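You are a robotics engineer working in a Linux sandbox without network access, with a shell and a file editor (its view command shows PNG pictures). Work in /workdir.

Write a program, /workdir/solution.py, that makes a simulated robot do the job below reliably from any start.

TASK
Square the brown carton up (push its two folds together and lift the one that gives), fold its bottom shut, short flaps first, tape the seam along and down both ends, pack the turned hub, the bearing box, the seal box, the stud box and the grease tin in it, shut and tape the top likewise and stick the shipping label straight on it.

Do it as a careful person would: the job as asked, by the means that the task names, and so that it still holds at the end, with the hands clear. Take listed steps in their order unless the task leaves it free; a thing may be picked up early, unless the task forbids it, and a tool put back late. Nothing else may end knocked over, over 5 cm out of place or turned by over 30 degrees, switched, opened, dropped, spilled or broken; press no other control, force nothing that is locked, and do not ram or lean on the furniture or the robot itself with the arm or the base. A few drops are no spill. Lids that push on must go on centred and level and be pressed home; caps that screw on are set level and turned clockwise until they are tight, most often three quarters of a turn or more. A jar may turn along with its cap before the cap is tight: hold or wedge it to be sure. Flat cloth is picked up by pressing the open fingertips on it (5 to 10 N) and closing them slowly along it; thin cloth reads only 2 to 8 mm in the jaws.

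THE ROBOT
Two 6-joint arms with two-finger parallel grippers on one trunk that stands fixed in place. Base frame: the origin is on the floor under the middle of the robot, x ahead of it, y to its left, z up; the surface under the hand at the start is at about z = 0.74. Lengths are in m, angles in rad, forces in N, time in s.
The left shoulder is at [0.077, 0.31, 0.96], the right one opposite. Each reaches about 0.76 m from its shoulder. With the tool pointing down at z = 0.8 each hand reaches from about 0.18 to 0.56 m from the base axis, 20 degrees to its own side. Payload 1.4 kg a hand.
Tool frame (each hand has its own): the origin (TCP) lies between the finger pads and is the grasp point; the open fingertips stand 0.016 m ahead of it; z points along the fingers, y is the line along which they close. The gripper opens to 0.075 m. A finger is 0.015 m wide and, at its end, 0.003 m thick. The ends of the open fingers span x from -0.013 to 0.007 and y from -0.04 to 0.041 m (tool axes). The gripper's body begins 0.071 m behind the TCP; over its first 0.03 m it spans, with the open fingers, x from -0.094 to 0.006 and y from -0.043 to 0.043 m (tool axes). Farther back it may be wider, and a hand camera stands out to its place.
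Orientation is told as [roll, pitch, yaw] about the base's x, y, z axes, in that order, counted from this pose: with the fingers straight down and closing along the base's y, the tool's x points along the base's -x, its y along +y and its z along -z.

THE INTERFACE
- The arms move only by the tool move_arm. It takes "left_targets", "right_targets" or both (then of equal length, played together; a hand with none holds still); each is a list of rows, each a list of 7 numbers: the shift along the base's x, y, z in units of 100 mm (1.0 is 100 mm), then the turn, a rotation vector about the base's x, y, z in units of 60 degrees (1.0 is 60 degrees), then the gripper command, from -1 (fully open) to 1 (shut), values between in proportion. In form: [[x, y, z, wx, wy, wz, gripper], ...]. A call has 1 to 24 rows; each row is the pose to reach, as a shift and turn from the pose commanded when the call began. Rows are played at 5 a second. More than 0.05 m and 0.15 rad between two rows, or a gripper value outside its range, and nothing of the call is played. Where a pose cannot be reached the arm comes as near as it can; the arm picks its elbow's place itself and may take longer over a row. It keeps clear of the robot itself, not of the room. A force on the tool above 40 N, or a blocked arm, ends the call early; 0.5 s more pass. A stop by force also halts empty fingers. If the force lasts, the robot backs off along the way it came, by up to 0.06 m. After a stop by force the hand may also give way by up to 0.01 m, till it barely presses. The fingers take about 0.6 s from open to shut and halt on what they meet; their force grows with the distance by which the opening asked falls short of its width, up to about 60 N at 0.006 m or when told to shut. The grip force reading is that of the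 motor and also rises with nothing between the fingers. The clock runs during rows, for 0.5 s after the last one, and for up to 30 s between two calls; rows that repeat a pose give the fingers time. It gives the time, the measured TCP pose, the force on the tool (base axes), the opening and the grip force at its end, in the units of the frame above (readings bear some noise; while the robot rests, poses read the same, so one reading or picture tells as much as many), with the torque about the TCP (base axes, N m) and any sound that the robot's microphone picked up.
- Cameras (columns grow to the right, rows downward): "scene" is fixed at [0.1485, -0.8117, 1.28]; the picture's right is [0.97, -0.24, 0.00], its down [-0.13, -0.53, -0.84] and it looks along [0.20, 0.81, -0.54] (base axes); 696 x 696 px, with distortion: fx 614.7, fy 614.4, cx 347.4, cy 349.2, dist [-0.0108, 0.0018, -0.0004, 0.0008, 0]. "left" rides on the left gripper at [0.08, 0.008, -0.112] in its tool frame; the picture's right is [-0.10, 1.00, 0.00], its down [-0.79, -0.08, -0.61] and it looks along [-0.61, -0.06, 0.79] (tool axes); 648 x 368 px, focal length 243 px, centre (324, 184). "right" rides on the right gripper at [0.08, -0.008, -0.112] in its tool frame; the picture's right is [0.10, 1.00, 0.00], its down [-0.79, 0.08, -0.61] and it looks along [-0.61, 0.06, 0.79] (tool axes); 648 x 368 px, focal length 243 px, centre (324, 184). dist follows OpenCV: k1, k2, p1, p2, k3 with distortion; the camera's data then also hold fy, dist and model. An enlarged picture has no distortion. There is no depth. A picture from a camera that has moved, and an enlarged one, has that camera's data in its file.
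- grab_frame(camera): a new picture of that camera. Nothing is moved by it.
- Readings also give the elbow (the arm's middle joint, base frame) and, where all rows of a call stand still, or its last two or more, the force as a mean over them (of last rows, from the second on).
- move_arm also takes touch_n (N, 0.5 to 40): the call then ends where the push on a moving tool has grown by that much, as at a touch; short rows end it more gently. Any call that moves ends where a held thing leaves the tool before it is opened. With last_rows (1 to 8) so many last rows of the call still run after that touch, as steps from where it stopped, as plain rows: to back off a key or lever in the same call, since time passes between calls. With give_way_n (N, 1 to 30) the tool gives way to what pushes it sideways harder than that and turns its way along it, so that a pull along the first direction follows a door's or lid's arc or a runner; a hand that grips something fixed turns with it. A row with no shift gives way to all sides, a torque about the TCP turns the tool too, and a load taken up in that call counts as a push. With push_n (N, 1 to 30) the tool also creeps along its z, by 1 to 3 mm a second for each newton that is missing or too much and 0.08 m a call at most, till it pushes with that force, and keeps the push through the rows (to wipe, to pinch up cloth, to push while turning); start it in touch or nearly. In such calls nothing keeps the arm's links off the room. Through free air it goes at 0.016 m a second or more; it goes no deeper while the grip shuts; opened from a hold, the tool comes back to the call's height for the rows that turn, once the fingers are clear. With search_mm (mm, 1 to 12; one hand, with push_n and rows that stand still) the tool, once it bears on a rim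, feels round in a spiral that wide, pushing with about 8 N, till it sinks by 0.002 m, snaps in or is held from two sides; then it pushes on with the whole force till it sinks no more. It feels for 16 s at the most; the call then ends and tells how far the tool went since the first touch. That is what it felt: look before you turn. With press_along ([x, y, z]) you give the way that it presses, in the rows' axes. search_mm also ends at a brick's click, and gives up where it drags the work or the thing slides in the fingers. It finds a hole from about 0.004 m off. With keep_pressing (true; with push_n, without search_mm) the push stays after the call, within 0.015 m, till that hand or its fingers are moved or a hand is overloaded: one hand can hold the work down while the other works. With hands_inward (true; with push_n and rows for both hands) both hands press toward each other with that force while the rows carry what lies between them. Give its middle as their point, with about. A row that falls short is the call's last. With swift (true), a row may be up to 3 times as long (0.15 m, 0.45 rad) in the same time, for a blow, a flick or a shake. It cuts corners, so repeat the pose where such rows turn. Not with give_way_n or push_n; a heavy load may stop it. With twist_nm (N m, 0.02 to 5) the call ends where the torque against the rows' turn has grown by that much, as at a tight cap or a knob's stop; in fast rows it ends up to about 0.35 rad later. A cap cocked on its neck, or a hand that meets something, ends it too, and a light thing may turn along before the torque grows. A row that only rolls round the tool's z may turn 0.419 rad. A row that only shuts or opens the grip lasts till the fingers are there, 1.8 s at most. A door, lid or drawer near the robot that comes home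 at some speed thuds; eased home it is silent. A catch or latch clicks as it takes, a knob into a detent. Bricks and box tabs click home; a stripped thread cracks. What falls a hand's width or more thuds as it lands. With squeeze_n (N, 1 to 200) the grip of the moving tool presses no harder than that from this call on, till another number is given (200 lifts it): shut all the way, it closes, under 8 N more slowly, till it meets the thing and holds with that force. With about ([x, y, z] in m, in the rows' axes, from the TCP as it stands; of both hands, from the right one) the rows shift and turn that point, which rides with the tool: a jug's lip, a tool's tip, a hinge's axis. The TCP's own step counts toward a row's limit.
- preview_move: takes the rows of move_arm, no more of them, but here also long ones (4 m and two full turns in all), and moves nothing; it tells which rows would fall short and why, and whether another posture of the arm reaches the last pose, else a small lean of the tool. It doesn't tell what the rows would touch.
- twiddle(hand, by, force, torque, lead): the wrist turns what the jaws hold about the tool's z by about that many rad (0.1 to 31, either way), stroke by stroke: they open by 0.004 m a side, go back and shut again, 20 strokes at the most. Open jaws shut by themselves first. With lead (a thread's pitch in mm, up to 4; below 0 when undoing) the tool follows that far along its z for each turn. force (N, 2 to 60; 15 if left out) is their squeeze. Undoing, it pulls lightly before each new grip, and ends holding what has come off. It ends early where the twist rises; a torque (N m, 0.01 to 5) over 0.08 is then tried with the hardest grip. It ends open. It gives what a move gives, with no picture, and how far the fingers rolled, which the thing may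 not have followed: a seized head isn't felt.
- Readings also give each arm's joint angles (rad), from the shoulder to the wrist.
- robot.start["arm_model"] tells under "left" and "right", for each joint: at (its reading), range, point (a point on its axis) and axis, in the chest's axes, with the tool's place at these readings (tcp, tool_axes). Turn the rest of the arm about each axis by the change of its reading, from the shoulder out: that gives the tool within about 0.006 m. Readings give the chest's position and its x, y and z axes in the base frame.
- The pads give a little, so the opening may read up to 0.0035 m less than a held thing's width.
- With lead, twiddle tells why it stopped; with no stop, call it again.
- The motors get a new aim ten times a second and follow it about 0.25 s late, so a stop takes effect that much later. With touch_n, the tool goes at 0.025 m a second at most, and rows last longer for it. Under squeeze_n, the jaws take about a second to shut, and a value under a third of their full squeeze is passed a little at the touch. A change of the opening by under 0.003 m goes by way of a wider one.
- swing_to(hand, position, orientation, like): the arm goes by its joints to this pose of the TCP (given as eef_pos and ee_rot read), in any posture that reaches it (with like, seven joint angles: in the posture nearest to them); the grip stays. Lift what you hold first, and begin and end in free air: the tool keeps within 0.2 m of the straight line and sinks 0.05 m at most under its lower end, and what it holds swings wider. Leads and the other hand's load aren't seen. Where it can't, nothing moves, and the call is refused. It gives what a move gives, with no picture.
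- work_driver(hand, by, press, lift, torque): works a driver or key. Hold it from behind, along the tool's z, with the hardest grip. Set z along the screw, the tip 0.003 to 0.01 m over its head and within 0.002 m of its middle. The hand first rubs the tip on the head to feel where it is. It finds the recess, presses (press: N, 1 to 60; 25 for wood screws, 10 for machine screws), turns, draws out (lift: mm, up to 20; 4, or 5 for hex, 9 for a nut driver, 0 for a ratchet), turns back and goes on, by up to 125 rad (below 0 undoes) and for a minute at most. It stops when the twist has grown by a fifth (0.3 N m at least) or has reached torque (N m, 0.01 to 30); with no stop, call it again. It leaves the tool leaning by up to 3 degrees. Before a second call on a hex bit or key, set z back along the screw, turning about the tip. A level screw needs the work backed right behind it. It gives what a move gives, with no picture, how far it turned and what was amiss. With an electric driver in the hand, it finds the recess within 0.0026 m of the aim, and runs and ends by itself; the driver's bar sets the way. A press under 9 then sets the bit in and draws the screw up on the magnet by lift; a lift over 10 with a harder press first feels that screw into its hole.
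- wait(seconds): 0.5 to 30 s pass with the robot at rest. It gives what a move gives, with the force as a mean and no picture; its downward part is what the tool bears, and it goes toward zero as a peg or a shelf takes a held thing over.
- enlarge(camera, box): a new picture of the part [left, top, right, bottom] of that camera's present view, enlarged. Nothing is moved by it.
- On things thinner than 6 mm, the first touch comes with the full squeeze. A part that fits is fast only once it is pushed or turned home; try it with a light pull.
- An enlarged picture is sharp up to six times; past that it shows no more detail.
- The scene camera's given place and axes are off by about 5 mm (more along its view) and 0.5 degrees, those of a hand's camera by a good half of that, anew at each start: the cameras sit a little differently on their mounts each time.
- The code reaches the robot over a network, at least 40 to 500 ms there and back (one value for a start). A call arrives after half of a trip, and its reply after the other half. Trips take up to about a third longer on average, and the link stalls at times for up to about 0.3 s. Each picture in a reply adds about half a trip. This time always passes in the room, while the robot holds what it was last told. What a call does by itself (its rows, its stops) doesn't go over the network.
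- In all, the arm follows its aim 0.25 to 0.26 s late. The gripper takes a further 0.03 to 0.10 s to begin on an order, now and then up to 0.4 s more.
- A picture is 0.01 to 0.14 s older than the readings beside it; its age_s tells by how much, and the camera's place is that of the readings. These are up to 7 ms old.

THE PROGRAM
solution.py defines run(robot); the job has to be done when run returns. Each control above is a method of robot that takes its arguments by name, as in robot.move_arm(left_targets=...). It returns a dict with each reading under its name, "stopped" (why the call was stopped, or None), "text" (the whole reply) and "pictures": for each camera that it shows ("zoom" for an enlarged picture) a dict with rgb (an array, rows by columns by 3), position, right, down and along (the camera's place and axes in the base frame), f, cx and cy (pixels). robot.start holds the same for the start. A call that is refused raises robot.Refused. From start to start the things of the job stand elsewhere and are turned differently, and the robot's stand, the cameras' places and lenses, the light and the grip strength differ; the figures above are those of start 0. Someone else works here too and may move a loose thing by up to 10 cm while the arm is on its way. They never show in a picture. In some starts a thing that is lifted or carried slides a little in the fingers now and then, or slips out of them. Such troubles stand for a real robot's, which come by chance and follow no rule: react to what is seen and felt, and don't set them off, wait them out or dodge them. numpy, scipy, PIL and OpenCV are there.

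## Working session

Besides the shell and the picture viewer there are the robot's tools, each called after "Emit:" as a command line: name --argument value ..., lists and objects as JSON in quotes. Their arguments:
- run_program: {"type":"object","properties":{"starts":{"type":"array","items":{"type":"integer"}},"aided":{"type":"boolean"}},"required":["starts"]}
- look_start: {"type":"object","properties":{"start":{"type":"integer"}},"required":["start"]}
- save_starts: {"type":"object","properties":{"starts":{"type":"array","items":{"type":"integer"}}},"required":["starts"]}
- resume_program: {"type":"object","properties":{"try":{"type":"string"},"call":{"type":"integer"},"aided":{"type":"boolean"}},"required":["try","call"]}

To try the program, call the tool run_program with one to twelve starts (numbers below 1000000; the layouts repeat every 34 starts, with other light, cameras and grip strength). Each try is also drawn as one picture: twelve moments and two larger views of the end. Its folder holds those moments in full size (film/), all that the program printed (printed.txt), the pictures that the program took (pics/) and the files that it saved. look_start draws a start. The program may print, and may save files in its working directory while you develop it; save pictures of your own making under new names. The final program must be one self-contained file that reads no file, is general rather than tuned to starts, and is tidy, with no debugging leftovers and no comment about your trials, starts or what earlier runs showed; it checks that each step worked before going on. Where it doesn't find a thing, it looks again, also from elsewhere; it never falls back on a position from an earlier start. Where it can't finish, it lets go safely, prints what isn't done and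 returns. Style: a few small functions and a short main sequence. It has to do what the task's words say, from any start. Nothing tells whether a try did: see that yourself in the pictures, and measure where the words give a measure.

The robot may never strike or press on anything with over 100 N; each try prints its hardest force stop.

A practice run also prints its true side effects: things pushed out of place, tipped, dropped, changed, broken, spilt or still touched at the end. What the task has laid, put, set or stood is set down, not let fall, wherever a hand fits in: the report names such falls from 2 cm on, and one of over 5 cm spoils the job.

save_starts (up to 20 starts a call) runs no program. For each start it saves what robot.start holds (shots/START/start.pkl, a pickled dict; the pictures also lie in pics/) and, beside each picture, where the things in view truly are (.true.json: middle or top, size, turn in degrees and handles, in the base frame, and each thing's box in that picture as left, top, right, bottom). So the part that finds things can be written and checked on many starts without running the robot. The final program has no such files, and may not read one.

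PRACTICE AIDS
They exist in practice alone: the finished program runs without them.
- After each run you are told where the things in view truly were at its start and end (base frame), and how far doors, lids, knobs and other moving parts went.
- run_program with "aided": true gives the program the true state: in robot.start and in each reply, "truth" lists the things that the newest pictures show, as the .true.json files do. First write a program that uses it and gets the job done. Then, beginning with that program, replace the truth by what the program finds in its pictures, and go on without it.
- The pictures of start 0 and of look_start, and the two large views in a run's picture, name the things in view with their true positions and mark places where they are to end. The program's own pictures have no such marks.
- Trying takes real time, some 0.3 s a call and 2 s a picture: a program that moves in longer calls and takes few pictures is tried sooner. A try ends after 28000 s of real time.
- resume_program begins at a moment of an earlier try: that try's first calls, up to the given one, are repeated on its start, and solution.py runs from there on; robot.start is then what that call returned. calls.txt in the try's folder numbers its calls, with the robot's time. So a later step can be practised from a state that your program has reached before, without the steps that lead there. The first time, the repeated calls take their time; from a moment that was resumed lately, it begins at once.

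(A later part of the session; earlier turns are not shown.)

```bash
cd /workdir && cat dev/core.py dev/rig.py
```

```text
from collections import namedtuple
from contextlib import suppress
from copy import copy

import numpy as np
import cv2
from scipy.ndimage import map_coordinates, uniform_filter1d
from scipy.sparse.csgraph import shortest_path
from scipy.spatial import ConvexHull
from scipy.spatial.transform import Rotation as Rot

TABLE = 0.74
DOWN = np.diag([-1.0, 1.0, -1.0])
X, Y, Z = np.eye(3)
OPEN, SHUT = -1.0, 1.0
FINGERTIP, WRIST, NO_LOAD = 0.016 * Z, 0.0437 * X + 0.1665 * Z, (0.0, np.zeros(3))
Aim = namedtuple('Aim', 'at R grip push', defaults=(None, None, None, np.zeros(3)))
Block = namedtuple('Block', 'at R half')
GRID = np.mgrid[-1:1:7j, -1:1:5j, -1:1:3j].reshape(3, -1).T
STIFFNESS, MOST_GIVE = np.array([80.0, 80.0, 80.0, 10.0, 10.0, 10.0]), 0.095


def vec(*a):
    return np.array(a, float)


def unit(v):
    return np.asarray(v, float) / np.linalg.norm(v)


def turn(axis, degrees):
    return Rot.from_rotvec(unit(axis) * np.radians(degrees)).as_matrix()


def rotvec(matrix):
    return Rot.from_matrix(matrix).as_rotvec()


def facing(heading, lean, roll=0.0):
    """Tool axes: fingers leaning from straight down toward a heading, rolled about themselves (degrees)."""
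    return turn(Z, heading) @ turn(Y, -lean) @ turn(Z, roll) @ DOWN


def heading(v):
    return np.degrees(np.arctan2(v[1], v[0]))


def sincos(degrees):
    return np.sin(np.radians(degrees)), np.cos(np.radians(degrees))


def gap(balls, blocks):
    """The least distance between balls (x, y, z, radius) and blocks; less than zero where they overlap."""
    at, R, half = map(np.array, zip(*blocks))
    beyond = np.abs((balls[:, :3] - at[:, None]) @ R) - half[:, None]
    return float((np.linalg.norm(np.maximum(beyond, 0), axis=2) + np.minimum(beyond.max(axis=2), 0) - balls[:, 3]).min())


def clearance(blocks, others):
    """The least distance between two sets of blocks."""
    dots = lambda some: np.pad(np.vstack([at + (GRID * half) @ R.T for at, R, half in some]), ((0, 0), (0, 1)))
    return min(gap(dots(blocks), others), gap(dots(others), blocks))


def best_of(choices, ease, enough):
    """The first choice that is easy enough, or else the easiest; and its ease."""
    best, found = -np.inf, None
    for choice in choices:
        least = enough
        for value in ease(choice):
            least = min(least, value)
            if least <= best:
                break
        if least > best:
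            best, found = least, choice
        if best >= enough:
            break
    return found, best


class Spot:
    """A place on the table with a heading: u runs along it (a), v to its left (n), z up."""

    def __init__(self, at, degrees):
        self.at, self.heading, self.R = vec(at[0], at[1], TABLE), float(degrees), turn(Z, degrees)
        self.a, self.n = self.R[:, 0], self.R[:, 1]

    def __call__(self, u=0.0, v=0.0, z=0.0):
        return self.at + self.R @ (u, v, z)

    def block(self, size, u=0.0, v=0.0):
        return Block(self(u, v, size[2] / 2), self.R, vec(*size) / 2)

    def moved(self, u=0.0, v=0.0, degrees=0.0):
        return Spot(self(u, v), self.heading + degrees)

    def off(self, other):
        """How far apart two spots are, counting a turn by what it does 0.1 m from the middle."""
        return np.linalg.norm(self.at - other.at) + 0.1 * np.linalg.norm(self.a - other.a)

    def toward(self, other, share):
        return Spot(self.at + share * (other.at - self.at), self.heading + share * (other.heading - self.heading))


def jaws(width):
    """Gripper command for an opening in metres."""
    return float(np.clip(1 - 2 * width / 0.075, -1, 1))


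def hand_balls(width):
    """Balls that fill a hand, in its own axes; the last two are the fingertips."""
    body = [(-0.044, 0, -0.167, 0.038), (-0.044, 0, -0.125, 0.034), (0.08, 0, -0.112, 0.019), (0.035, 0, -0.112, 0.012)]
    body += [(x, y, -0.086, 0.02) for x in (-0.077, -0.044, -0.011) for y in (-0.026, 0.026)]
    fingers = ((-0.06, 0.01, -0.06, 0.015), (-0.012, 0.01, -0.055, 0.016), (-0.03, 0.005, -0.03, 0.011),
               (-0.005, 0.003, -0.02, 0.011), (-0.003, -0.003, 0.009, 0.007))
    return np.array(body + [(x, side * (width / 2 + out), z, r) for x, out, z, r in fingers for side in (1, -1)])


class Arm:
    """One arm: its readings, the pose last commanded and its kinematics."""

    def __init__(self, name, start):
        self.name = name
        model = start['arm_model'][name]
        real = [0, 1, 3, 4, 5, 6]
        chest, axes = vec(*start['chest position']), np.array(start['chest axes']).T
        self.zero = np.array(model['at'])[real]
        self.limits = np.array(model['range'])[real]
        self.points = np.array(model['point'])[real] @ axes.T + chest
        self.axes = np.array([unit(a) for a in np.array(model['axis'])[real] @ axes.T])
        self.home = (axes @ model['tcp'] + chest,
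                     Rot.from_matrix(axes @ np.array(model['tool_axes']).T).as_matrix())
        self.shoulder = vec(*self.points[0, :2], self.points[1, 2])
        self.offset, self.shift = np.zeros(6), np.zeros(3)
        self.read(start)
        self.tip, self.load, self.held, self.trim = FINGERTIP, NO_LOAD, np.zeros((0, 4)), np.zeros(6)
        self.reset(jaws(self.width))

    def read(self, reply):
        get = lambda key: np.array(reply[self.name + '_' + key], float)
        self.told = get('eef_pos'), Rot.from_euler('xyz', get('ee_rot')).as_matrix() @ DOWN
        self.force, self.width = get('force'), float(get('width'))
        self.readings = get('joint angles')[[0, 1, 3, 4, 5, 6]]
        self.q = self.readings + self.offset
        self.p, self.R = self.turned(self.told[0] + self.shift, self.told[1], self.readings, self.offset)

    def chain(self, q):
        """Tool pose, and each joint's point and axis, at these joint angles."""
        R, t, points, axes = np.eye(3), self.shift, [], []
        for point, axis, angle in zip(self.points, self.axes, q - self.zero):
            points.append(R @ point + t)
            axes.append(R @ axis)
            step = cv2.Rodrigues(axis * angle)[0]
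            t = t + R @ (point - step @ point)
            R = R @ step
        return R @ self.home[0] + t, R @ self.home[1], np.array(points), np.array(axes)

    @property
    def ends(self):
        """The true angles at which the joints' readings reach their limits."""
        return self.limits + self.offset[:, None]

    def levers(self, q):
        """How the tool shifts and turns with each joint."""
        p, _, points, axes = self.chain(q)
        return np.cross(axes, p - points).T, axes.T

    def turned(self, p, R, q, by):
        """A pose near the joint angles q, after the joints have turned by so much."""
        (here, faced), (there, turned) = self.chain(q)[:2], self.chain(q + by)[:2]
        return p + there - here, turned @ faced.T @ R

    def solve(self, p, R):
        """Joint angles for a pose, and how far (rad) the nearest joint stays from its end."""
        x, z = R[:, 0], R[:, 2]
        wrist = p - R @ WRIST - self.shoulder - self.shift
        swing = np.arctan2(wrist[1], wrist[0])
        out = vec(np.cos(swing), np.sin(swing), 0)
        pitch = np.arctan2(-z[2], z @ out)
        far, high = wrist @ out - 0.0738 * np.cos(pitch) - 0.02, wrist[2] + 0.0738 * np.sin(pitch)
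        stretch = (far ** 2 + high ** 2 - 0.264 ** 2 - 0.2522 ** 2) / (2 * 0.264 * 0.2522)
        bend = np.arccos(np.clip(stretch, -1, 1))
        upper = np.arctan2(high, far) + np.arctan2(0.2522 * np.sin(bend), 0.264 + 0.2522 * np.cos(bend))
        side = np.sin(pitch) * out + np.cos(pitch) * Z
        mirror = np.sign(self.axes[0, 2])
        q = vec(mirror * swing, np.pi / 2 - upper, bend + 0.2402, pitch + upper - bend - 0.2402,
                np.pi / 2 - mirror * np.arcsin(np.clip(z @ np.cross(Z, out), -1, 1)),
                mirror * np.arctan2(np.cross(x, side) @ z, -side @ x))
        room = min((q - self.ends[:, 0]).min(), (self.ends[:, 1] - q).min(), bend - self.offset[2] - 0.15)
        return q, float(room if stretch < 1 else 1 - stretch - 0.15)

    def balls(self, q, grip):
        """Balls that fill the arm and what it holds; the last two are the fingertips."""
        p, R, points, _ = self.chain(q)
        wrist = p - R @ WRIST
        links = np.vstack([np.linspace(points[2], points[3], 5), (points[3] + points[4]) / 2, wrist + 0.065 * unit(points[4] - wrist)])
        hand = np.vstack([self.held, hand_balls(0.0375 * (1 - grip))])
        return np.vstack([np.c_[links, [0.04] * 6 + [0.034]], np.c_[p + hand[:, :3] @ R.T, hand[:, 3]]])

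    def body(self, q, grip):
        """The same balls, with those of the upper arm before them."""
        points = self.chain(q)[2]
        return np.vstack([np.c_[np.linspace(points[1], points[2], 6)[:5], np.full(5, 0.04)], self.balls(q, grip)])

    def confined(self, q, margin=0.0):
        return np.clip(q, *(self.ends + (margin, -margin)).T)

    def reachable(self, aim):
        """The aim with the tool turned as little as it takes to bring it within reach."""
        R = aim.R
        for _ in range(40):
            p = aim.at - R @ self.tip
            q, room = self.solve(p, R)
            if room >= 0.03:
                break
            if q[2] - self.offset[2] < 0.43:
                R = turn(np.cross(R[:, 2], aim.at - self.shoulder), 2) @ R
            else:
                R = self.chain(self.confined(q, 0.035))[1]
        return aim._replace(R=R)

    def tool(self, aim):
        """The tool's pose for an aim of the working tip."""
        return aim.at - aim.R @ self.tip, aim.R

    def bias(self, aim, q):
        """How far from the angles q of an aim the joints must be sent, for their offsets and their give under load and push."""
        p, R = self.tool(aim)
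        points, axes = self.chain(q)[2:]
        loads = ((self.load[0] * Z, p + R @ self.load[1]), (aim.push, aim.at))
        give = sum(np.cross(axes, at - points) @ force for force, at in loads) / STIFFNESS
        give = give / max(np.linalg.norm(give @ np.cross(axes, p - points)) / MOST_GIVE, 1)
        return self.confined(q + give, 0.015) - self.offset - q

    def command(self, aim):
        """The pose to command for an aim."""
        q = self.confined(self.solve(*self.tool(aim))[0])
        p, R = self.turned(*self.tool(aim), q, self.bias(aim, q))
        return p - self.shift + self.trim[:3], Rot.from_rotvec(self.trim[3:]).as_matrix() @ R

    def work_with(self, tip, load=NO_LOAD, held=()):
        """From now on aims place this point of the tool; load is a weight and where it hangs, held its balls."""
        self.aim = self.aim._replace(at=self.aim.at + self.aim.R @ (tip - self.tip))
        self.tip, self.load, self.held = tip, load, np.reshape(held, (-1, 4))

    def reset(self, grip):
        self.aim, self.sent = Aim(self.at, self.R, grip), self.told

    @property
    def at(self):
        return self.p + self.R @ self.tip


class Camera:
    """A picture with the place of the camera that took it."""

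    def __init__(self, picture):
        self.rgb = np.asarray(picture['rgb'])
        self.at = np.array(picture['position'], float)
        axes = np.array([picture[k] for k in ('right', 'down', 'along')], float).T
        self.R = Rot.from_matrix(axes).as_matrix()
        self.K = np.array([[picture['f'], 0, picture['cx']],
                           [0, picture.get('fy', picture['f']), picture['cy']], [0, 0, 1.0]])
        self.dist = np.array(picture.get('dist', np.zeros(5)), float)

    def project(self, points):
        points = np.asarray(points, float)
        c = (points.reshape(-1, 3) - self.at) @ self.R
        x, y = (c[:, :2] / np.maximum(c[:, 2:], 1e-4)).T
        k1, k2, p1, p2, k3 = self.dist
        r2 = np.minimum(x * x + y * y, 4.0)
        gain = 1 + r2 * (k1 + r2 * (k2 + r2 * k3))
        u = x * gain + 2 * p1 * x * y + p2 * (r2 + 2 * x * x)
        v = y * gain + p1 * (r2 + 2 * y * y) + 2 * p2 * x * y
        uv = np.c_[u, v] * np.diag(self.K)[:2] + self.K[:2, 2] - 0.5
        return uv.reshape(points.shape[:-1] + (2,))

    def rays(self, pixels):
        pixels = np.asarray(pixels, float).reshape(-1, 1, 2) + 0.5
        flat = cv2.undistortPoints(pixels, self.K, self.dist).reshape(-1, 2)
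        return np.c_[flat, np.ones(len(flat))] @ self.R.T

    def on_plane(self, pixels, z):
        rays = self.rays(pixels)
        return self.at + rays * ((z - self.at[2]) / rays[:, 2])[:, None]
class Stuck(Exception):
    """A step that cannot be done."""


class Upset(Stuck):
    """A step that went amiss and may be tried again."""


def blend(a, b, share):
    """The aim that share of the way from aim a to aim b."""
    R = Rot.from_rotvec(share * rotvec(b.R @ a.R.T)).as_matrix() @ a.R
    return Aim(a.at + share * (b.at - a.at), R, b.grip, a.push + share * (b.push - a.push))


def after(last, aim):
    """An aim in which what was left out stays as it was."""
    return Aim(*(old if new is None else new for old, new in zip(last, aim)))


def steps_between(a, b, speed, spin):
    """How many rows it takes from one pose to another."""
    return int(np.ceil(5 * max(np.linalg.norm(b[0] - a[0]) / speed,
                               np.linalg.norm(rotvec(b[1] @ a[1].T)) / spin, 0.01)))


class Rig:
    """Both arms and the cameras."""

    def __init__(self, robot):
        self.robot = robot
        self.left, self.right = Arm('left', robot.start), Arm('right', robot.start)
        self.arms = (self.left, self.right)
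        self.reply, self.eyes, self.goods, self.grasp, self.gun_home = robot.start, Eyes(robot, self.arms), {}, None, None
        self.blocks = {'table': Block(vec(0.6, 0, TABLE - 0.1), np.eye(3), vec(0.4, 1, 0.1)),
                       'bench': Block(vec(0, 0, 0.77), np.eye(3), vec(0.165, 0.48, 0.1))}

    def note(self, reply):
        self.reply = reply
        for arm in self.arms:
            arm.read(reply)
        return reply

    def play(self, aims, **options):
        """Play equally many aims for one or both arms as rows; a call that ends early is an upset."""
        rows, last = {arm: [] for arm in aims}, {arm: arm.sent for arm in aims}
        for step in zip(*aims.values()):
            step = [arm.reachable(aim) for arm, aim in zip(aims, step)]
            sent = {arm: arm.command(aim) for arm, aim in zip(aims, step)}
            count = max(steps_between(last[arm], sent[arm], 0.245, 0.74) for arm in aims)
            for arm, aim in zip(aims, step):
                ends = [Aim(*pose, aim.grip, aim.push) for pose in (last[arm], sent[arm])]
                rows[arm] += [(blend(*ends, (k + 1) / count), aim) for k in range(count)]
            last = sent
        for first in range(0, len(rows[arm]), 24):
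            targets = {arm.name + '_targets': [
                [*((row.at - arm.sent[0]) * 10).tolist(), *(rotvec(row.R @ arm.sent[1].T) / np.radians(60)).tolist(),
                 row.grip] for row, _ in part[first:first + 24]] for arm, part in rows.items()}
            reply = self.note(self.robot.move_arm(**targets, **options))
            for arm, part in rows.items():
                row, arm.aim = part[first:first + 24][-1]
                arm.sent = row[:2]
                self.trace(arm, reply)  # DEV
            trouble = reply['stopped'] or next((key for key in reply if 'out of reach' in key or 'leant on' in key), None)
            if trouble:
                for arm in rows:
                    self.relax(arm)
                raise Upset(trouble)

    def relax(self, arm):
        """Command an arm to stand where it is, so that the next rows start from a known pose."""
        with suppress(self.robot.Refused):
            angles = Rot.from_matrix(arm.told[1] @ DOWN).as_euler('xyz')
            told = arm.told
            self.note(self.robot.swing_to(hand=arm.name, position=arm.told[0].tolist(), orientation=angles.tolist(),
                                          like=np.insert(arm.readings, 2, 0).tolist()))
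        arm.reset(arm.aim.grip)
        arm.sent, arm.trim = told, np.zeros(6)
        self.trace(arm, self.reply)  # DEV

    def follow(self, paths, speed=0.2, spin=0.7, hold=0, **options):
        """Move arms together in straight lines through equally many aims each."""
        aims = {arm: [arm.aim] for arm in paths}
        for step in zip(*paths.values()):
            legs = {arm: (aims[arm][-1], after(aims[arm][-1], to)) for arm, to in zip(paths, step)}
            count = max(steps_between(arm.command(a), arm.command(b), speed, spin) for arm, (a, b) in legs.items())
            for arm, (a, b) in legs.items():
                aims[arm] += [blend(a, b, (k + 1) / count) for k in range(count)]
        self.play({arm: part[1:] + part[-1:] * hold for arm, part in aims.items()}, **options)

    def others(self, but=()):
        return [block for name, block in self.blocks.items() if name not in but]

    def ease(self, arm, aim, blocks):
        """How freely an arm stands at an aim: the room of its joints (rad) or of its body (dm), whichever is less."""
        q, room = arm.solve(*arm.tool(aim))
        if room < 0:
            return room
        sent = arm.balls(q + arm.bias(aim, q) if aim.push.any() else q - arm.offset, aim.grip) - np.r_[arm.shift, 0]
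        return min(room, 10 * gap(arm.balls(q, aim.grip)[:-2], blocks), 10 * gap(sent, [self.blocks['bench']]))

    def easiest(self, arm, styles, aims, blocks, enough):
        """Of several styles, each of which gives some aims, the first easy enough or else the easiest; and its ease."""
        return best_of(styles, lambda style: (self.ease(arm, aim, blocks) for aim in aims(style)), enough)

    def partner(self, arm, margin=0.0):
        """Blocks that fill the other arm."""
        other = self.arms[arm is self.left]
        balls = other.body(other.q, SHUT)[1:len(other.held) + 22:2]
        return [Block(ball[:3], np.eye(3), np.full(3, ball[3] + margin)) for ball in balls]

    def apart(self, *aims):
        """How far (dm) the two arms stay from each other at their aims."""
        left, right = (arm.body(arm.solve(*arm.tool(aim))[0], aim.grip) for arm, aim in zip(self.arms, aims))
        return 10 * (np.linalg.norm(left[:, None, :3] - right[:, :3], axis=2) - left[:, 3:] - right[:, 3]).min()

    def route(self, arm, goal, margin):
        """Joint angles that lead an arm round the known things and the other arm to a goal."""
        blocks = self.others() + self.partner(arm, margin)
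        ends = (arm.aim, goal)
        vias = [arm.reachable(aim._replace(at=aim.at + up * Z - back * aim.R[:, 2]))
                for aim in ends for up, back in ((0.05, 0), (0.11, 0), (0.18, 0), (0.02, 0.06), (0.1, 0.08))]
        vias += [Aim(arm.shoulder + (x, y, 0.08), facing(np.degrees(np.arctan2(y, x)), 35))
                 for x, y in ((0.36, 0), (0.3, -0.2), (0.3, 0.2))]
        nodes = np.array([arm.confined(arm.solve(*arm.tool(aim))[0], 0.03) for aim in (*ends, *vias)])
        room = lambda q: gap(arm.balls(q, goal.grip), blocks)
        need = np.minimum([room(q) - 0.003 for q in nodes[:2]], 0.025)
        cost = np.linalg.norm((nodes[:, None] - nodes) * (2, 2, 2, 1, 1, 0.5), axis=2) + 0.2
        tried = set()
        while True:
            before = shortest_path(cost, indices=1, return_predecessors=True)[1]
            way = [0]
            while way[-1] != 1:
                way.append(before[way[-1]])
            fresh = [leg for leg in zip(way, way[1:]) if leg not in tried]
            if not fresh:
                return nodes[way]
            for i, j in fresh:
                tried |= {(i, j), (j, i)}
                steps = np.linspace(nodes[i], nodes[j], int(cost[i, j] / 0.1) + 2)
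                wanted = np.min([need[k] + 0.06 * np.linalg.norm(steps - nodes[k], axis=1) for k in (0, 1)], axis=0)
                lack = (np.minimum(wanted, 0.025) - [room(q) for q in steps]).max()
                cost[i, j] = cost[j, i] = cost[i, j] + 2000 * max(lack, 0)

    def travel(self, goals):
        """Move arms through free air, one after the other and by their joints, which keeps the way within reach."""
        goals = {arm: arm.reachable(after(arm.aim, goal)) for arm, goal in goals.items()}
        crowded = lambda arm: -gap(arm.balls(arm.solve(*arm.tool(goals[arm]))[0], SHUT), self.partner(arm))
        for arm in sorted(goals, key=crowded):
            goal = goals[arm]
            for margin in (0.01, 0.04, 0.07):
                way = self.route(arm, goal, margin)
                poses = [arm.chain(q)[:2] for a, b in zip(way, way[1:])
                         for q in np.linspace(a, b, int(np.abs((b - a) * (1.4, 1.4, 1.4, 1, 1, 1)).max() / 0.13) + 2)[1:]]
                arm.trim = np.zeros(6)
                try:
                    self.play({arm: [Aim(p + R @ arm.tip, R, goal.grip) for p, R in poses[:-1]] + [goal]})
                    break
                except Upset as trouble:
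                    if margin > 0.05 or 'out of reach' not in str(trouble):
                        raise

    def go(self, arm, at=None, R=None, grip=None, push=np.zeros(3), **options):
        self.follow({arm: [Aim(at, R, grip, push)]}, **options)

    def shift(self, arm, by, **options):
        self.go(arm, arm.aim.at + by, **options)

    def steer(self, arm, *ways):
        """Allow, in the next moves, for how far an arm has strayed along directions in which nothing holds it."""
        arm.trim = arm.trim + 0.7 * np.r_[sum(((arm.aim.at - arm.at) @ way) * way for way in ways), np.zeros(3)]

    def settle(self, *arms, within=0.0015, tries=3):
        """Take out sag and friction, so that arms in free air stand where they were sent."""
        for done in range(tries):
            off = {arm: np.r_[arm.tool(arm.aim)[0] - arm.p, rotvec(arm.aim.R @ arm.R.T)] for arm in arms}
            off = {arm: error for arm, error in off.items()
                   if np.linalg.norm(error[:3]) > within or np.linalg.norm(error[3:]) > 0.025}
            if not off:
                return
            for arm, error in off.items():
                if done and np.linalg.norm(error[:3]) > 0.016:
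                    raise Upset(f'the {arm.name} hand is held up')
                arm.trim = arm.trim + 0.8 * error
            self.play({arm: [arm.aim] for arm in off})
```

```bash
cd /workdir && cat dev/box.py
```

```text
def park(rig, *arms):
    homes = {arm: Aim(arm.shoulder + (0.3, 0.2 * arm.shoulder[1], 0.06), facing(0, 20), OPEN) for arm in arms}
    rig.travel({arm: home for arm, home in homes.items() if np.linalg.norm(arm.at - home.at) > 0.03})


def arrive(rig, goals):
    """Bring the hands near the carton and make sure that it still stands where it stood."""
    before = rig.carton.spot
    rig.travel(goals)
    if see_carton(rig).spot.off(before) > 0.025:
        raise Upset('the carton has been moved')
    return rig.carton


def withdraw(rig):
    """Draw the hands back and up from whatever they touch; a hand that has lost its load counts as empty."""
    for arm in rig.arms:
        if not len(arm.held) or arm.load[0] and arm.width < 0.008:
            arm.work_with(FINGERTIP)
            rig.grasp = rig.grasp if arm is rig.left else None
        back = arm.at + 0.01 * Z - 0.04 * arm.R[:, 2] * (not len(arm.held))
        arm.trim = np.zeros(6)
        with suppress(Upset):
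            if not len(arm.held) and arm.aim.grip == SHUT and arm.width > 0.004:
                rig.go(arm, arm.at, grip=jaws(arm.width + 0.02), hold=2)
            rig.follow({arm: [Aim(arm.at), Aim(back), Aim(back + 0.06 * Z)][:3 if arm.at[2] < TABLE + 0.27 else 1]}, speed=0.08)


def until(rig, task, done, step, tries=5):
    """Repeat a step till it has done its work."""
    for left in range(tries, -1, -1):
        try:
            if done():
                return
            if left:
                step()
        except Upset as trouble:
            log('note', task, trouble)  # DEV
            withdraw(rig)
            see_carton(rig, rig.carton, *rig.carton.variants())
    raise Stuck(f'could not {task}')


def drag_holds(rig, flat, goal):
    """For each arm, where on the flat carton and how a fingertip can drag it; and how easy that is."""
    near, holds, least = rig.others(('table', 'carton', *GOODS)), {}, np.inf
    for arm, places in zip(rig.arms, (((-0.06, 0), (-0.085, -0.04), (-0.085, -0.09)), ((0.17, 0), (0.13, 0)))):
        styles = [(uv, facing(heading(flat.toward(goal, 0.5)(*uv) - arm.shoulder), lean)) for lean in (32, 42, 50) for uv in places]
        holds[arm], ease = rig.easiest(arm, styles, lambda s: [Aim(spot(*s[0], z), s[1], SHUT) for spot in (flat, goal) for z in (0.013, 0.06)], near, 0.2)
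        least = min(least, ease)
    return holds, least


def drag_flat(rig, goal):
    """Slide the flat carton under two fingertips."""
    L, R = rig.arms
    flat = rig.carton.base
    holds = drag_holds(rig, flat, goal)[0]
    pull = lambda uv: 2.5 * (goal(*uv) - flat(*uv)) / max(np.linalg.norm(goal(*uv) - flat(*uv)), 0.02)
    aims = lambda spot, z, press=0, drag=0: {
        arm: Aim(spot(*uv, z), faced, SHUT, drag * pull(uv) - press * Z) for arm, (uv, faced) in holds.items()}
    both = lambda steps, **how: rig.follow({arm: [step[arm] for step in steps] for arm in holds}, **how)
    flat = arrive(rig, aims(flat, 0.06)).base
    both([aims(flat, 0.03)])
    rig.settle(L, R)
    both([aims(flat, 0.013), aims(flat, 0.013, 6)], speed=0.06, hold=1)
    both([aims(flat.toward(goal, s), 0.013, 6, 1) for s in np.linspace(0, 1, 6)], speed=0.07, hold=1)
    for _ in range(2):
        for arm in holds:
            rig.steer(arm, X, Y)
        both([aims(goal, 0.013, 6, 1)], hold=1)
    both([aims(goal, 0.013, 6), aims(goal, 0.016), aims(goal, 0.07)], speed=0.1)
    see_carton(rig, flat_carton(goal), flat_carton(flat))


def opening_hands(rig, flat, gaping):
    """How the left hand is to pin the lip and draw it back, how the right one is to lift the fold, and how easy that is."""
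    L, R = rig.arms
    near = rig.others(('table', 'carton'))
    space = {0: room(rig, [flat.block((0.36, 0.27, 0.08), 0.076, 0.013)]) + 0.02}
    if gaping:
        space = {back: room(rig, [flat.block((0.45, 0.245, 0.15), 0.032, 0.013 - back)]) - 0.02 for back in (0, 0.02, 0.04)}
    pins = [(facing(flat.heading + 90 - off, lean, -90), back) for back in space for off in (15, 25, 35, 45, 55)
            for lean in ((38, 34, 30, 42) if gaping else (28, 24, 33))]
    hooks = [facing(flat.heading + 175, lean, -90) for lean in (38, 33, 28, 23)]

    def eases(pin):
        faced, back = pin
        yield min(space[back], 30 * (flat(0.018, -0.102 - back)[0] - rig.low[0]) - 0.2)
        yield rig.ease(L, Aim(flat(0.018, -0.132, 0.02), faced, SHUT), near)
        yield from (rig.ease(L, Aim(flat(0.018, -0.105 - by), faced, SHUT, -14 * Z), near) for by in {0, back})
    pin, left = best_of(pins, eases, 0.08)
    hook, right = rig.easiest(R, hooks, lambda faced: [Aim(flat(u, -0.03, z), faced, jaws(0.04)) for u, z in ((0.3, 0), (0, 0.09))], near, 0.15)
    return *pin, hook, min(left, right)


def swing_open(rig):
    """Pin the lower flap with the left hand; the right pushes the right fold in and lifts it.

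    Of a flat carton only a narrow lip can be pinned, so it is opened a little. Once it gapes, it is drawn
    clear of the things behind it and opened fully."""
    L, R = rig.arms
    flat, wall = rig.carton.base, rig.carton.wall
    gaping = wall > 5
    arc = lambda angle, r: hinge + r * (sincos(angle)[0] * Z + sincos(angle)[1] * flat.a)
    pin, drawn, hook, ease = opening_hands(rig, flat, gaping)
    log('hook', np.degrees(np.arccos(-hook[2, 2])).round(), 'pin', np.degrees(np.arccos(-pin[2, 2])).round(), heading(pin[:, 2]).round(), drawn, round(ease, 2))  # DEV
    R.work_with(FINGERTIP - 0.02 * Y)
    hinge = flat(0.105, -0.03)
    flat = arrive(rig, {L: Aim(flat(0.018, -0.132, 0.06), pin, SHUT), R: Aim(arc(max(wall - 25, 0), 0.175) + 0.07 * Z, hook, jaws(0.04))}).base
    lip, hinge, n = flat(0.018, -0.132), flat(0.105, -0.03), flat.n
    fold = arc(max(wall - 25, 0), 0.175)
    rig.follow({L: [Aim(lip + 0.02 * Z)], R: [Aim(fold + 0.02 * Z)]}, speed=0.1)
    rig.settle(L, R)
    if gaping:
        lip[2], hinge[2] = rig.floors
        rig.follow({L: [Aim(lip + 0.012 * Z), Aim(lip + 0.028 * n + 0.01 * Z)], R: [Aim(arc(max(wall - 25, 2), 0.175))] * 2}, speed=0.05)
        rig.settle(L, within=0.002)
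        lip = lip - drawn * n
        hold = lip + 0.03 * n + 0.002 * Z
        drawing = [Aim(hold + drawn * n, push=-7 * Z), Aim(hold, push=-7 * Z - 1.5 * n)]
        rig.follow({L: drawing * (drawn > 0) + [Aim(hold, push=-14 * Z)]}, speed=0.03, spin=0.15, hold=1)
    else:
        rig.follow({L: [Aim(lip, push=-2 * Z)], R: [Aim(fold, push=-2 * Z)]}, speed=0.03, hold=1)
        lip[2], hinge[2] = rig.floors = L.at[2], R.at[2]
        rig.follow({L: [Aim(lip + 0.02 * Z), Aim(lip + 0.005 * Z)], R: [Aim(arc(0, 0.175) + 0.025 * Z)] * 2}, speed=0.04)
        rig.settle(L, within=0.001)
        hold = lip + 0.028 * n + 0.002 * Z
        rig.follow({L: [Aim(lip + 0.016 * n + 0.005 * Z), Aim(lip + 0.028 * n, push=n - 3 * Z), Aim(hold, push=n - 13 * Z)]},
                   speed=0.03, spin=0.15, hold=1)
    log('lip height', 1000 * (L.at[2] - lip[2]), rig.floors)  # DEV
    flat = see_carton(rig, rig.carton._replace(spot=rig.carton.spot.moved(0, (L.at - flat(0, -0.114)) @ n))).base
    hinge = flat(0.105, -0.03, hinge[2] - TABLE)
    inward = unit((L.at - arc(0, 0.15)) * (1, 1, 0))
    if gaping:
        steps = [(max(wall - 25, 2), 0.165, 0)] + [(angle, 0.139, 2) for angle in np.arange(max(wall - 10, 4), 66, 5)]
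        steps += [(angle, 0.135, 3) for angle in range(70, 141, 10)]
        rig.follow({L: [Aim(hold, push=-14 * Z - 0.7 * push * inward) for _, _, push in steps],
                    R: [Aim(arc(angle, r), push=push * inward) for angle, r, push in steps]}, speed=0.06, hold=1)
        shot(rig, 'max', flat(0, 0, .05))  # DEV
        rig.robot.wait(seconds=5)
        back = [arc(angle, 0.135) for angle in range(130, 69, -10)] + [arc(60, 0.15), arc(60, 0.17), arc(60, 0.2)]
    else:
        rig.follow({R: [Aim(arc(0, 0.17) + 0.02 * Z), Aim(arc(0, 0.17), push=-Z),
                        Aim(arc(0, 0.143), push=3 * inward - Z)]}, speed=0.04, hold=1)
        hinge = R.at - 0.148 * flat.a
        rig.follow({R: [Aim(arc(angle, 0.145), push=2.5 * inward) for angle in range(5, 36, 5)]}, speed=0.03, hold=5)
        shot(rig, 'gape', flat(0, 0, .05))  # DEV
        back = [arc(15, 0.148), arc(8, 0.165), arc(15, 0.18)]
    rig.follow({R: [Aim(at) for at in back], L: [Aim(hold, push=-13 * Z)] * len(back)}, speed=0.08)
    rig.follow({L: [Aim(L.at + 0.006 * Z - 0.003 * n), Aim(lip + 0.02 * Z), Aim(lip + 0.06 * Z)]}, speed=0.08)
    R.work_with(FINGERTIP)
    see_carton(rig, *map(rig.carton.opened, (75, 45, 15) if gaping else (12, 2)))


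def square(rig):
    def step():
        if rig.carton.wall <= 5 and rig.carton.base.off(rig.opening) > 0.02:
            drag_flat(rig, rig.opening)
        else:
            swing_open(rig)
    until(rig, 'square the carton up', lambda: rig.carton.wall > 62, step, 9)


class Carry:
    """A way to clamp the carton's end walls, lift it, roll it about its length and set it down as the goal shows.

    The left hand's two fingertips turn the carton; the right hand's tip is the pivot. One that stays lying is only slid."""

    def __init__(self, rig, carton, goal):
        self.carton, self.goal, self.roll = carton, goal, 90 * (carton.standing != goal.standing)
        self.lift = 0.025 if self.roll else 0.012 * goal.standing
        marks = [(0, 0.035), (1, 0.035)] + [(share, 0) for share in np.linspace(0, 1, 7)]
        middle = (carton.spot.heading + goal.spot.heading) / 2
        spins = sorted(range(-105, 121, 15), key=lambda spin: abs(spin - self.roll))
        pivots = lambda way, side: [(way + side * off, lean, spin) for off in (0, 15, 30, 45, 60) for lean in (60, 50, 70) for spin in (0, -45, 45, -90, 90)]
        styles = ([(0, lean, spin) for spin in spins for lean in (65, 75, 55, 88)] if self.lift else pivots(middle, 1), pivots(middle + 180, -1))
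        near = [rig.others(['carton']) + [Block(spot(0, 0, z), spot.R, vec(0.098, 0.14, 0.14))]
                for spot, _, z in (self.place(share) for share, _ in marks)]
        self.styles, self.ease = {}, np.inf
        for arm, choices in zip(rig.arms, styles):
            eases = lambda style: (rig.ease(arm, self.aim(arm, style, *mark), blocks) for mark, blocks in zip(marks, near))
            self.styles[arm], ease = best_of(choices, eases, 0.15)
            self.ease = min(self.ease, ease)

    def place(self, share):
        done = np.clip(1.5 * share - 0.25, 0, 1)
        sine, cosine = sincos(self.roll * done)
        height = self.carton.middle * cosine + self.goal.middle * sine + self.lift * min(1, 6 * share, 6 - 6 * share)
        return self.carton.spot.toward(self.goal.spot, done), self.roll * done, height

    def aim(self, arm, style, share, away=0.0, press=0.0):
        spot, turned, z = self.place(share)
        end = -1 if arm.name == 'left' else 1
        aim = Aim(spot(end * (LONG / 2 + away), 0, z), facing(*style), SHUT, -end * press * spot.a)
        if end < 0 < self.lift:
            return aim._replace(R=turn(spot.a, style[2] - turned) @ facing(spot.heading, style[1]), grip=jaws(0.06))
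        return aim


def carry(rig, goal):
    way, force = Carry(rig, rig.carton, goal), 4.5 if rig.goods else 7
    log('carry', list(way.styles.values()), '%.2f' % way.ease)  # DEV
    both = lambda steps, **how: rig.follow({arm: [way.aim(arm, style, *s) for s in steps] for arm, style in way.styles.items()}, **how)
    way.carton = arrive(rig, {arm: way.aim(arm, style, 0, 0.035) for arm, style in way.styles.items()})
    both([(0, 0.02)])
    rig.settle(*rig.arms)
    both([(0, 0.002), (0, 0, force)], speed=0.04, hold=1)
    try:
        both([(share, 0, force) for share in np.linspace(0, 1, 19)[1:]], speed=0.1, spin=0.5, hold=1)
        shot(rig, 'down', goal.spot(0, 0, .1))  # DEV
        both([(1, 0.002), (1, 0.035)], speed=0.05)
    except Upset as trouble:
        log('note carry', trouble)  # DEV
        withdraw(rig)
    see_carton(rig, goal, way.carton)


def bring(rig, station):
    """Have the standing carton at a station, its walls square."""
    there = lambda: rig.carton.spot.off(station) < 0.03 and abs(rig.carton.wall - 90) < 7
    until(rig, 'move the carton', there, lambda: carry(rig, rig.carton._replace(spot=station, wall=90)), 3)


def roll_over(rig, station):
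    """Give the carton a quarter turn about its length, so that the side toward the robot comes up."""
    def step():
        goal = rig.carton.rolled(station)
        cramped = rig.carton.spot.off(station) > 0.03 and Carry(rig, rig.carton, goal).ease < 0.04
        carry(rig, rig.carton._replace(spot=station) if cramped else goal)
    was = rig.carton.standing
    until(rig, 'turn the carton over', lambda: rig.carton.standing != was, step, 4)


def flap_tip(hinge, out, angle, lever):
    """A point on a flap that is folded inward by an angle."""
    sine, cosine = sincos(angle)
    return hinge + lever * (cosine * Z - sine * out)


def short_aim(carton, arm, style, angle, effort=0.85, lever=0.06):
    """The aim for a fingertip on a short flap at an angle; it pushes inward, or outward if the effort is negative."""
    out, (sine, cosine) = carton.spot.a * (-1 if arm.name == 'left' else 1), sincos(angle)
    force = effort * (angle * effort >= 0) * min(2.5 + 0.058 * abs(angle), 7)
    faced = facing(heading(-out) + style[0], np.interp(angle, (0, 135), (style[1], 30)) if effort >= 0 else style[1] - 18, style[2])
    return Aim(flap_tip(carton.spot(0, 0.008, carton.rim) + 0.107 * out, out, angle, lever), faced, SHUT, -force * (cosine * out + sine * Z))


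def short_styles(rig, carton, poses=((-25,), (30,), (70,), (140,))):
    near = rig.others(['carton']) + [carton.spot.block((LONG - 0.01, WIDE - 0.01, carton.rim - 0.05))]
    return {arm: rig.easiest(arm, [(off, lean, roll) for off in offs for lean in (55, 45, 35) for roll in (0, -20, 20)],
                             lambda style: [short_aim(carton, arm, style, *pose) for pose in poses], near, 0.06)
            for arm, offs in zip(rig.arms, ((0, 10, 20), (0, -10, -20, -30, -40)))}


def work_short(rig, start, ready, bend, dwell, leave, outcomes):
    """Bend both short flaps at once, so that the pushes cancel, and keep them bent for a while."""
    styles = short_styles(rig, rig.carton, [ready] + bend[::2])
    log('fold', list(styles.values()))  # DEV
    aims = lambda pose: {arm: short_aim(rig.carton, arm, style, *pose) for arm, (style, _) in styles.items()}
    both = lambda poses, **how: rig.follow({arm: [aims(pose)[arm] for pose in poses] for arm in rig.arms}, **how)
    arrive(rig, aims(start))
    both([ready], speed=0.12)
    rig.settle(*rig.arms)
    both(bend, speed=0.06, spin=0.3, hold=1)
    rig.robot.wait(seconds=dwell)
    shot(rig, 'max', rig.carton.spot(0, 0, .1))  # DEV
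    both(leave, speed=0.1)
    see_carton(rig, *(rig.carton.bent((1, 3), angle) for angle in outcomes))


def fold_short(rig):
    """The short flaps spring back, so they are folded well past level."""
    bring(rig, rig.folding)
    first = min(rig.carton.flaps[1], rig.carton.flaps[3], 0)
    work_short(rig, (first - 15, 0, 0.11), (first - 25,), [(angle,) for angle in (*np.arange(first, 55, 15), 60, 80, 100, 120, 140)],
               6, [(120, 0), (90, 0), (60, 0), (30, 0), (15, 0, 0.1)], (88, 60, 20))


def spread_short(rig):
    """Bend the short flaps outward, so that a hand fits in."""
    bring(rig, rig.folding)
    first, idle = max(rig.carton.flaps[1], rig.carton.flaps[3], 0), -1e-3
    work_short(rig, (first + 20, idle, 0.11), (first + 30, idle), [(angle, -0.6) for angle in np.linspace(first, -80, 6)],
               2, [(-50, idle), (-20, idle), (10, idle), (10, idle, 0.11)], (-35, -10))


def long_aim(hinge, out, style, angle, lever=0.06):
    aside = np.interp(angle, (50, 90), (0, 0.025)) * np.cross(Z, out)
    faced = facing(heading(-out) + style[0], np.interp(angle, (0, 70), (style[1], 42)), style[2])
    return Aim(flap_tip(hinge, out, angle, lever) + aside, faced, SHUT)


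def long_styles(rig, carton):
    near = rig.others(['carton']) + [carton.spot.block((LONG - 0.01, WIDE - 0.01, carton.middle))]
    aims = lambda side: lambda style: [long_aim(carton.spot(0, 0.08 * side, carton.rim), side * carton.spot.n, style, angle) for angle in (-25, 30, 90)]
    styles = [(off, lean, roll) for off in (45, 55, 65, 35) for lean in (55, 45, 65) for roll in (0, -20, 20)]
    return {arm: rig.easiest(arm, styles, aims(side), near, 0.06) for arm, side in zip(rig.arms, (1, -1))}


def fold_long(rig):
    """Crease the far flap while the right hand backs the carton, then the near one while the left holds it down."""
    L, R = rig.arms
    bring(rig, rig.taping)
    styles, box = long_styles(rig, rig.carton), rig.carton.spot
    log('fold', list(styles.values()))  # DEV
    n, outs = box.n, {L: box.n, R: -box.n}
    hinges_of = lambda carton: {arm: carton.spot(0, 0, carton.rim + 0.003) + 0.08 * out for arm, out in outs.items()}
    aim = lambda arm, *pose: long_aim(hinges[arm], outs[arm], styles[arm][0], *pose)
    backing = lambda *pose: aim(R, *pose)._replace(R=facing(box.heading + 110, 55))

    def fold(worker, helper, hold, give, angle):
        out, force, lever, start = outs[worker], 4.5, 0.055, hinges[worker] - (helper.at @ n) * n
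        for _ in range(8):
            sine, cosine = sincos(angle)
            hinge = lambda: start + (helper.at @ n) * n - give * (0.3 + 0.7 * cosine) * out
            hinges[worker] = hinge()
            rig.follow({worker: [aim(worker, min(angle + 22, 90), lever)._replace(push=-force * (cosine * out + sine * Z))],
                        helper: [hold._replace(push=hold.push + force * cosine * out)]}, speed=0.06, hold=1)
            reach = worker.at - hinge()
            before, angle = angle, max(np.degrees(np.arctan2(-reach @ out, reach[2])), 0)
            log('note %.0f %.0f r%.3f' % (angle, force, np.hypot(reach @ out, reach[2])))  # DEV
            if angle > 80:
                return
            force = min(force + (2 if angle < before + 10 else 0.8), 13)
            lever = np.clip(lever + 0.6 * (0.058 - np.hypot(reach @ out, reach[2])), 0.035, 0.068)

    hinges, (near, far) = hinges_of(rig.carton), np.clip(rig.carton.flaps[[0, 2]], 0, 55)
    hinges = hinges_of(arrive(rig, {L: aim(L, far - 15, 0.11), R: backing(-50, 0.05)}))
    rig.follow({L: [aim(L, far - 25)], R: [backing(-45, 0.035)]}, speed=0.12)
    rig.settle(L, R)
    sine, cosine = sincos(far)
    rig.follow({L: [aim(L, far, 0.055)._replace(push=-2 * (cosine * n + sine * Z))],
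                R: [backing(near, 0.025)._replace(push=2 * cosine * n)]}, speed=0.05, hold=1)
    hinges[L] = hinges[L] + ((R.at - R.aim.at) @ n) * n
    fold(L, R, Aim(R.aim.at), 0.014, far)
    hinges[R] = hinges[L] - 0.16 * n
    pin = aim(L, 90)._replace(at=L.at, push=-(13 if rig.carton.flaps[4] > 45 else 10) * Z)
    rig.follow({L: [pin] * 2, R: [backing(-40, 0.045), aim(R, near - 15)]}, speed=0.08)
    fold(R, L, pin, 0.006, near)
    rig.robot.wait(seconds=4)
    shot(rig, 'folded', box(0, 0, .15), .35)  # DEV
    rig.follow({arm: [aim(arm, *pose) for pose in ((75,), (50,), (20, 0.1))] for arm in rig.arms}, speed=0.1)
    see_carton(rig, *(rig.carton.bent((0, 2), angles) for angles in ((50, 50), (10, 50), (10, 10))))


def fold_shorts(rig):
    until(rig, 'fold the short flaps', lambda: min(rig.carton.flaps[[1, 3]]) > 79, lambda: fold_short(rig), 4)


def fold_longs(rig):
    until(rig, 'fold the long flaps', lambda: min(rig.carton.flaps[[0, 2]]) > 41, lambda: fold_long(rig), 4)
```

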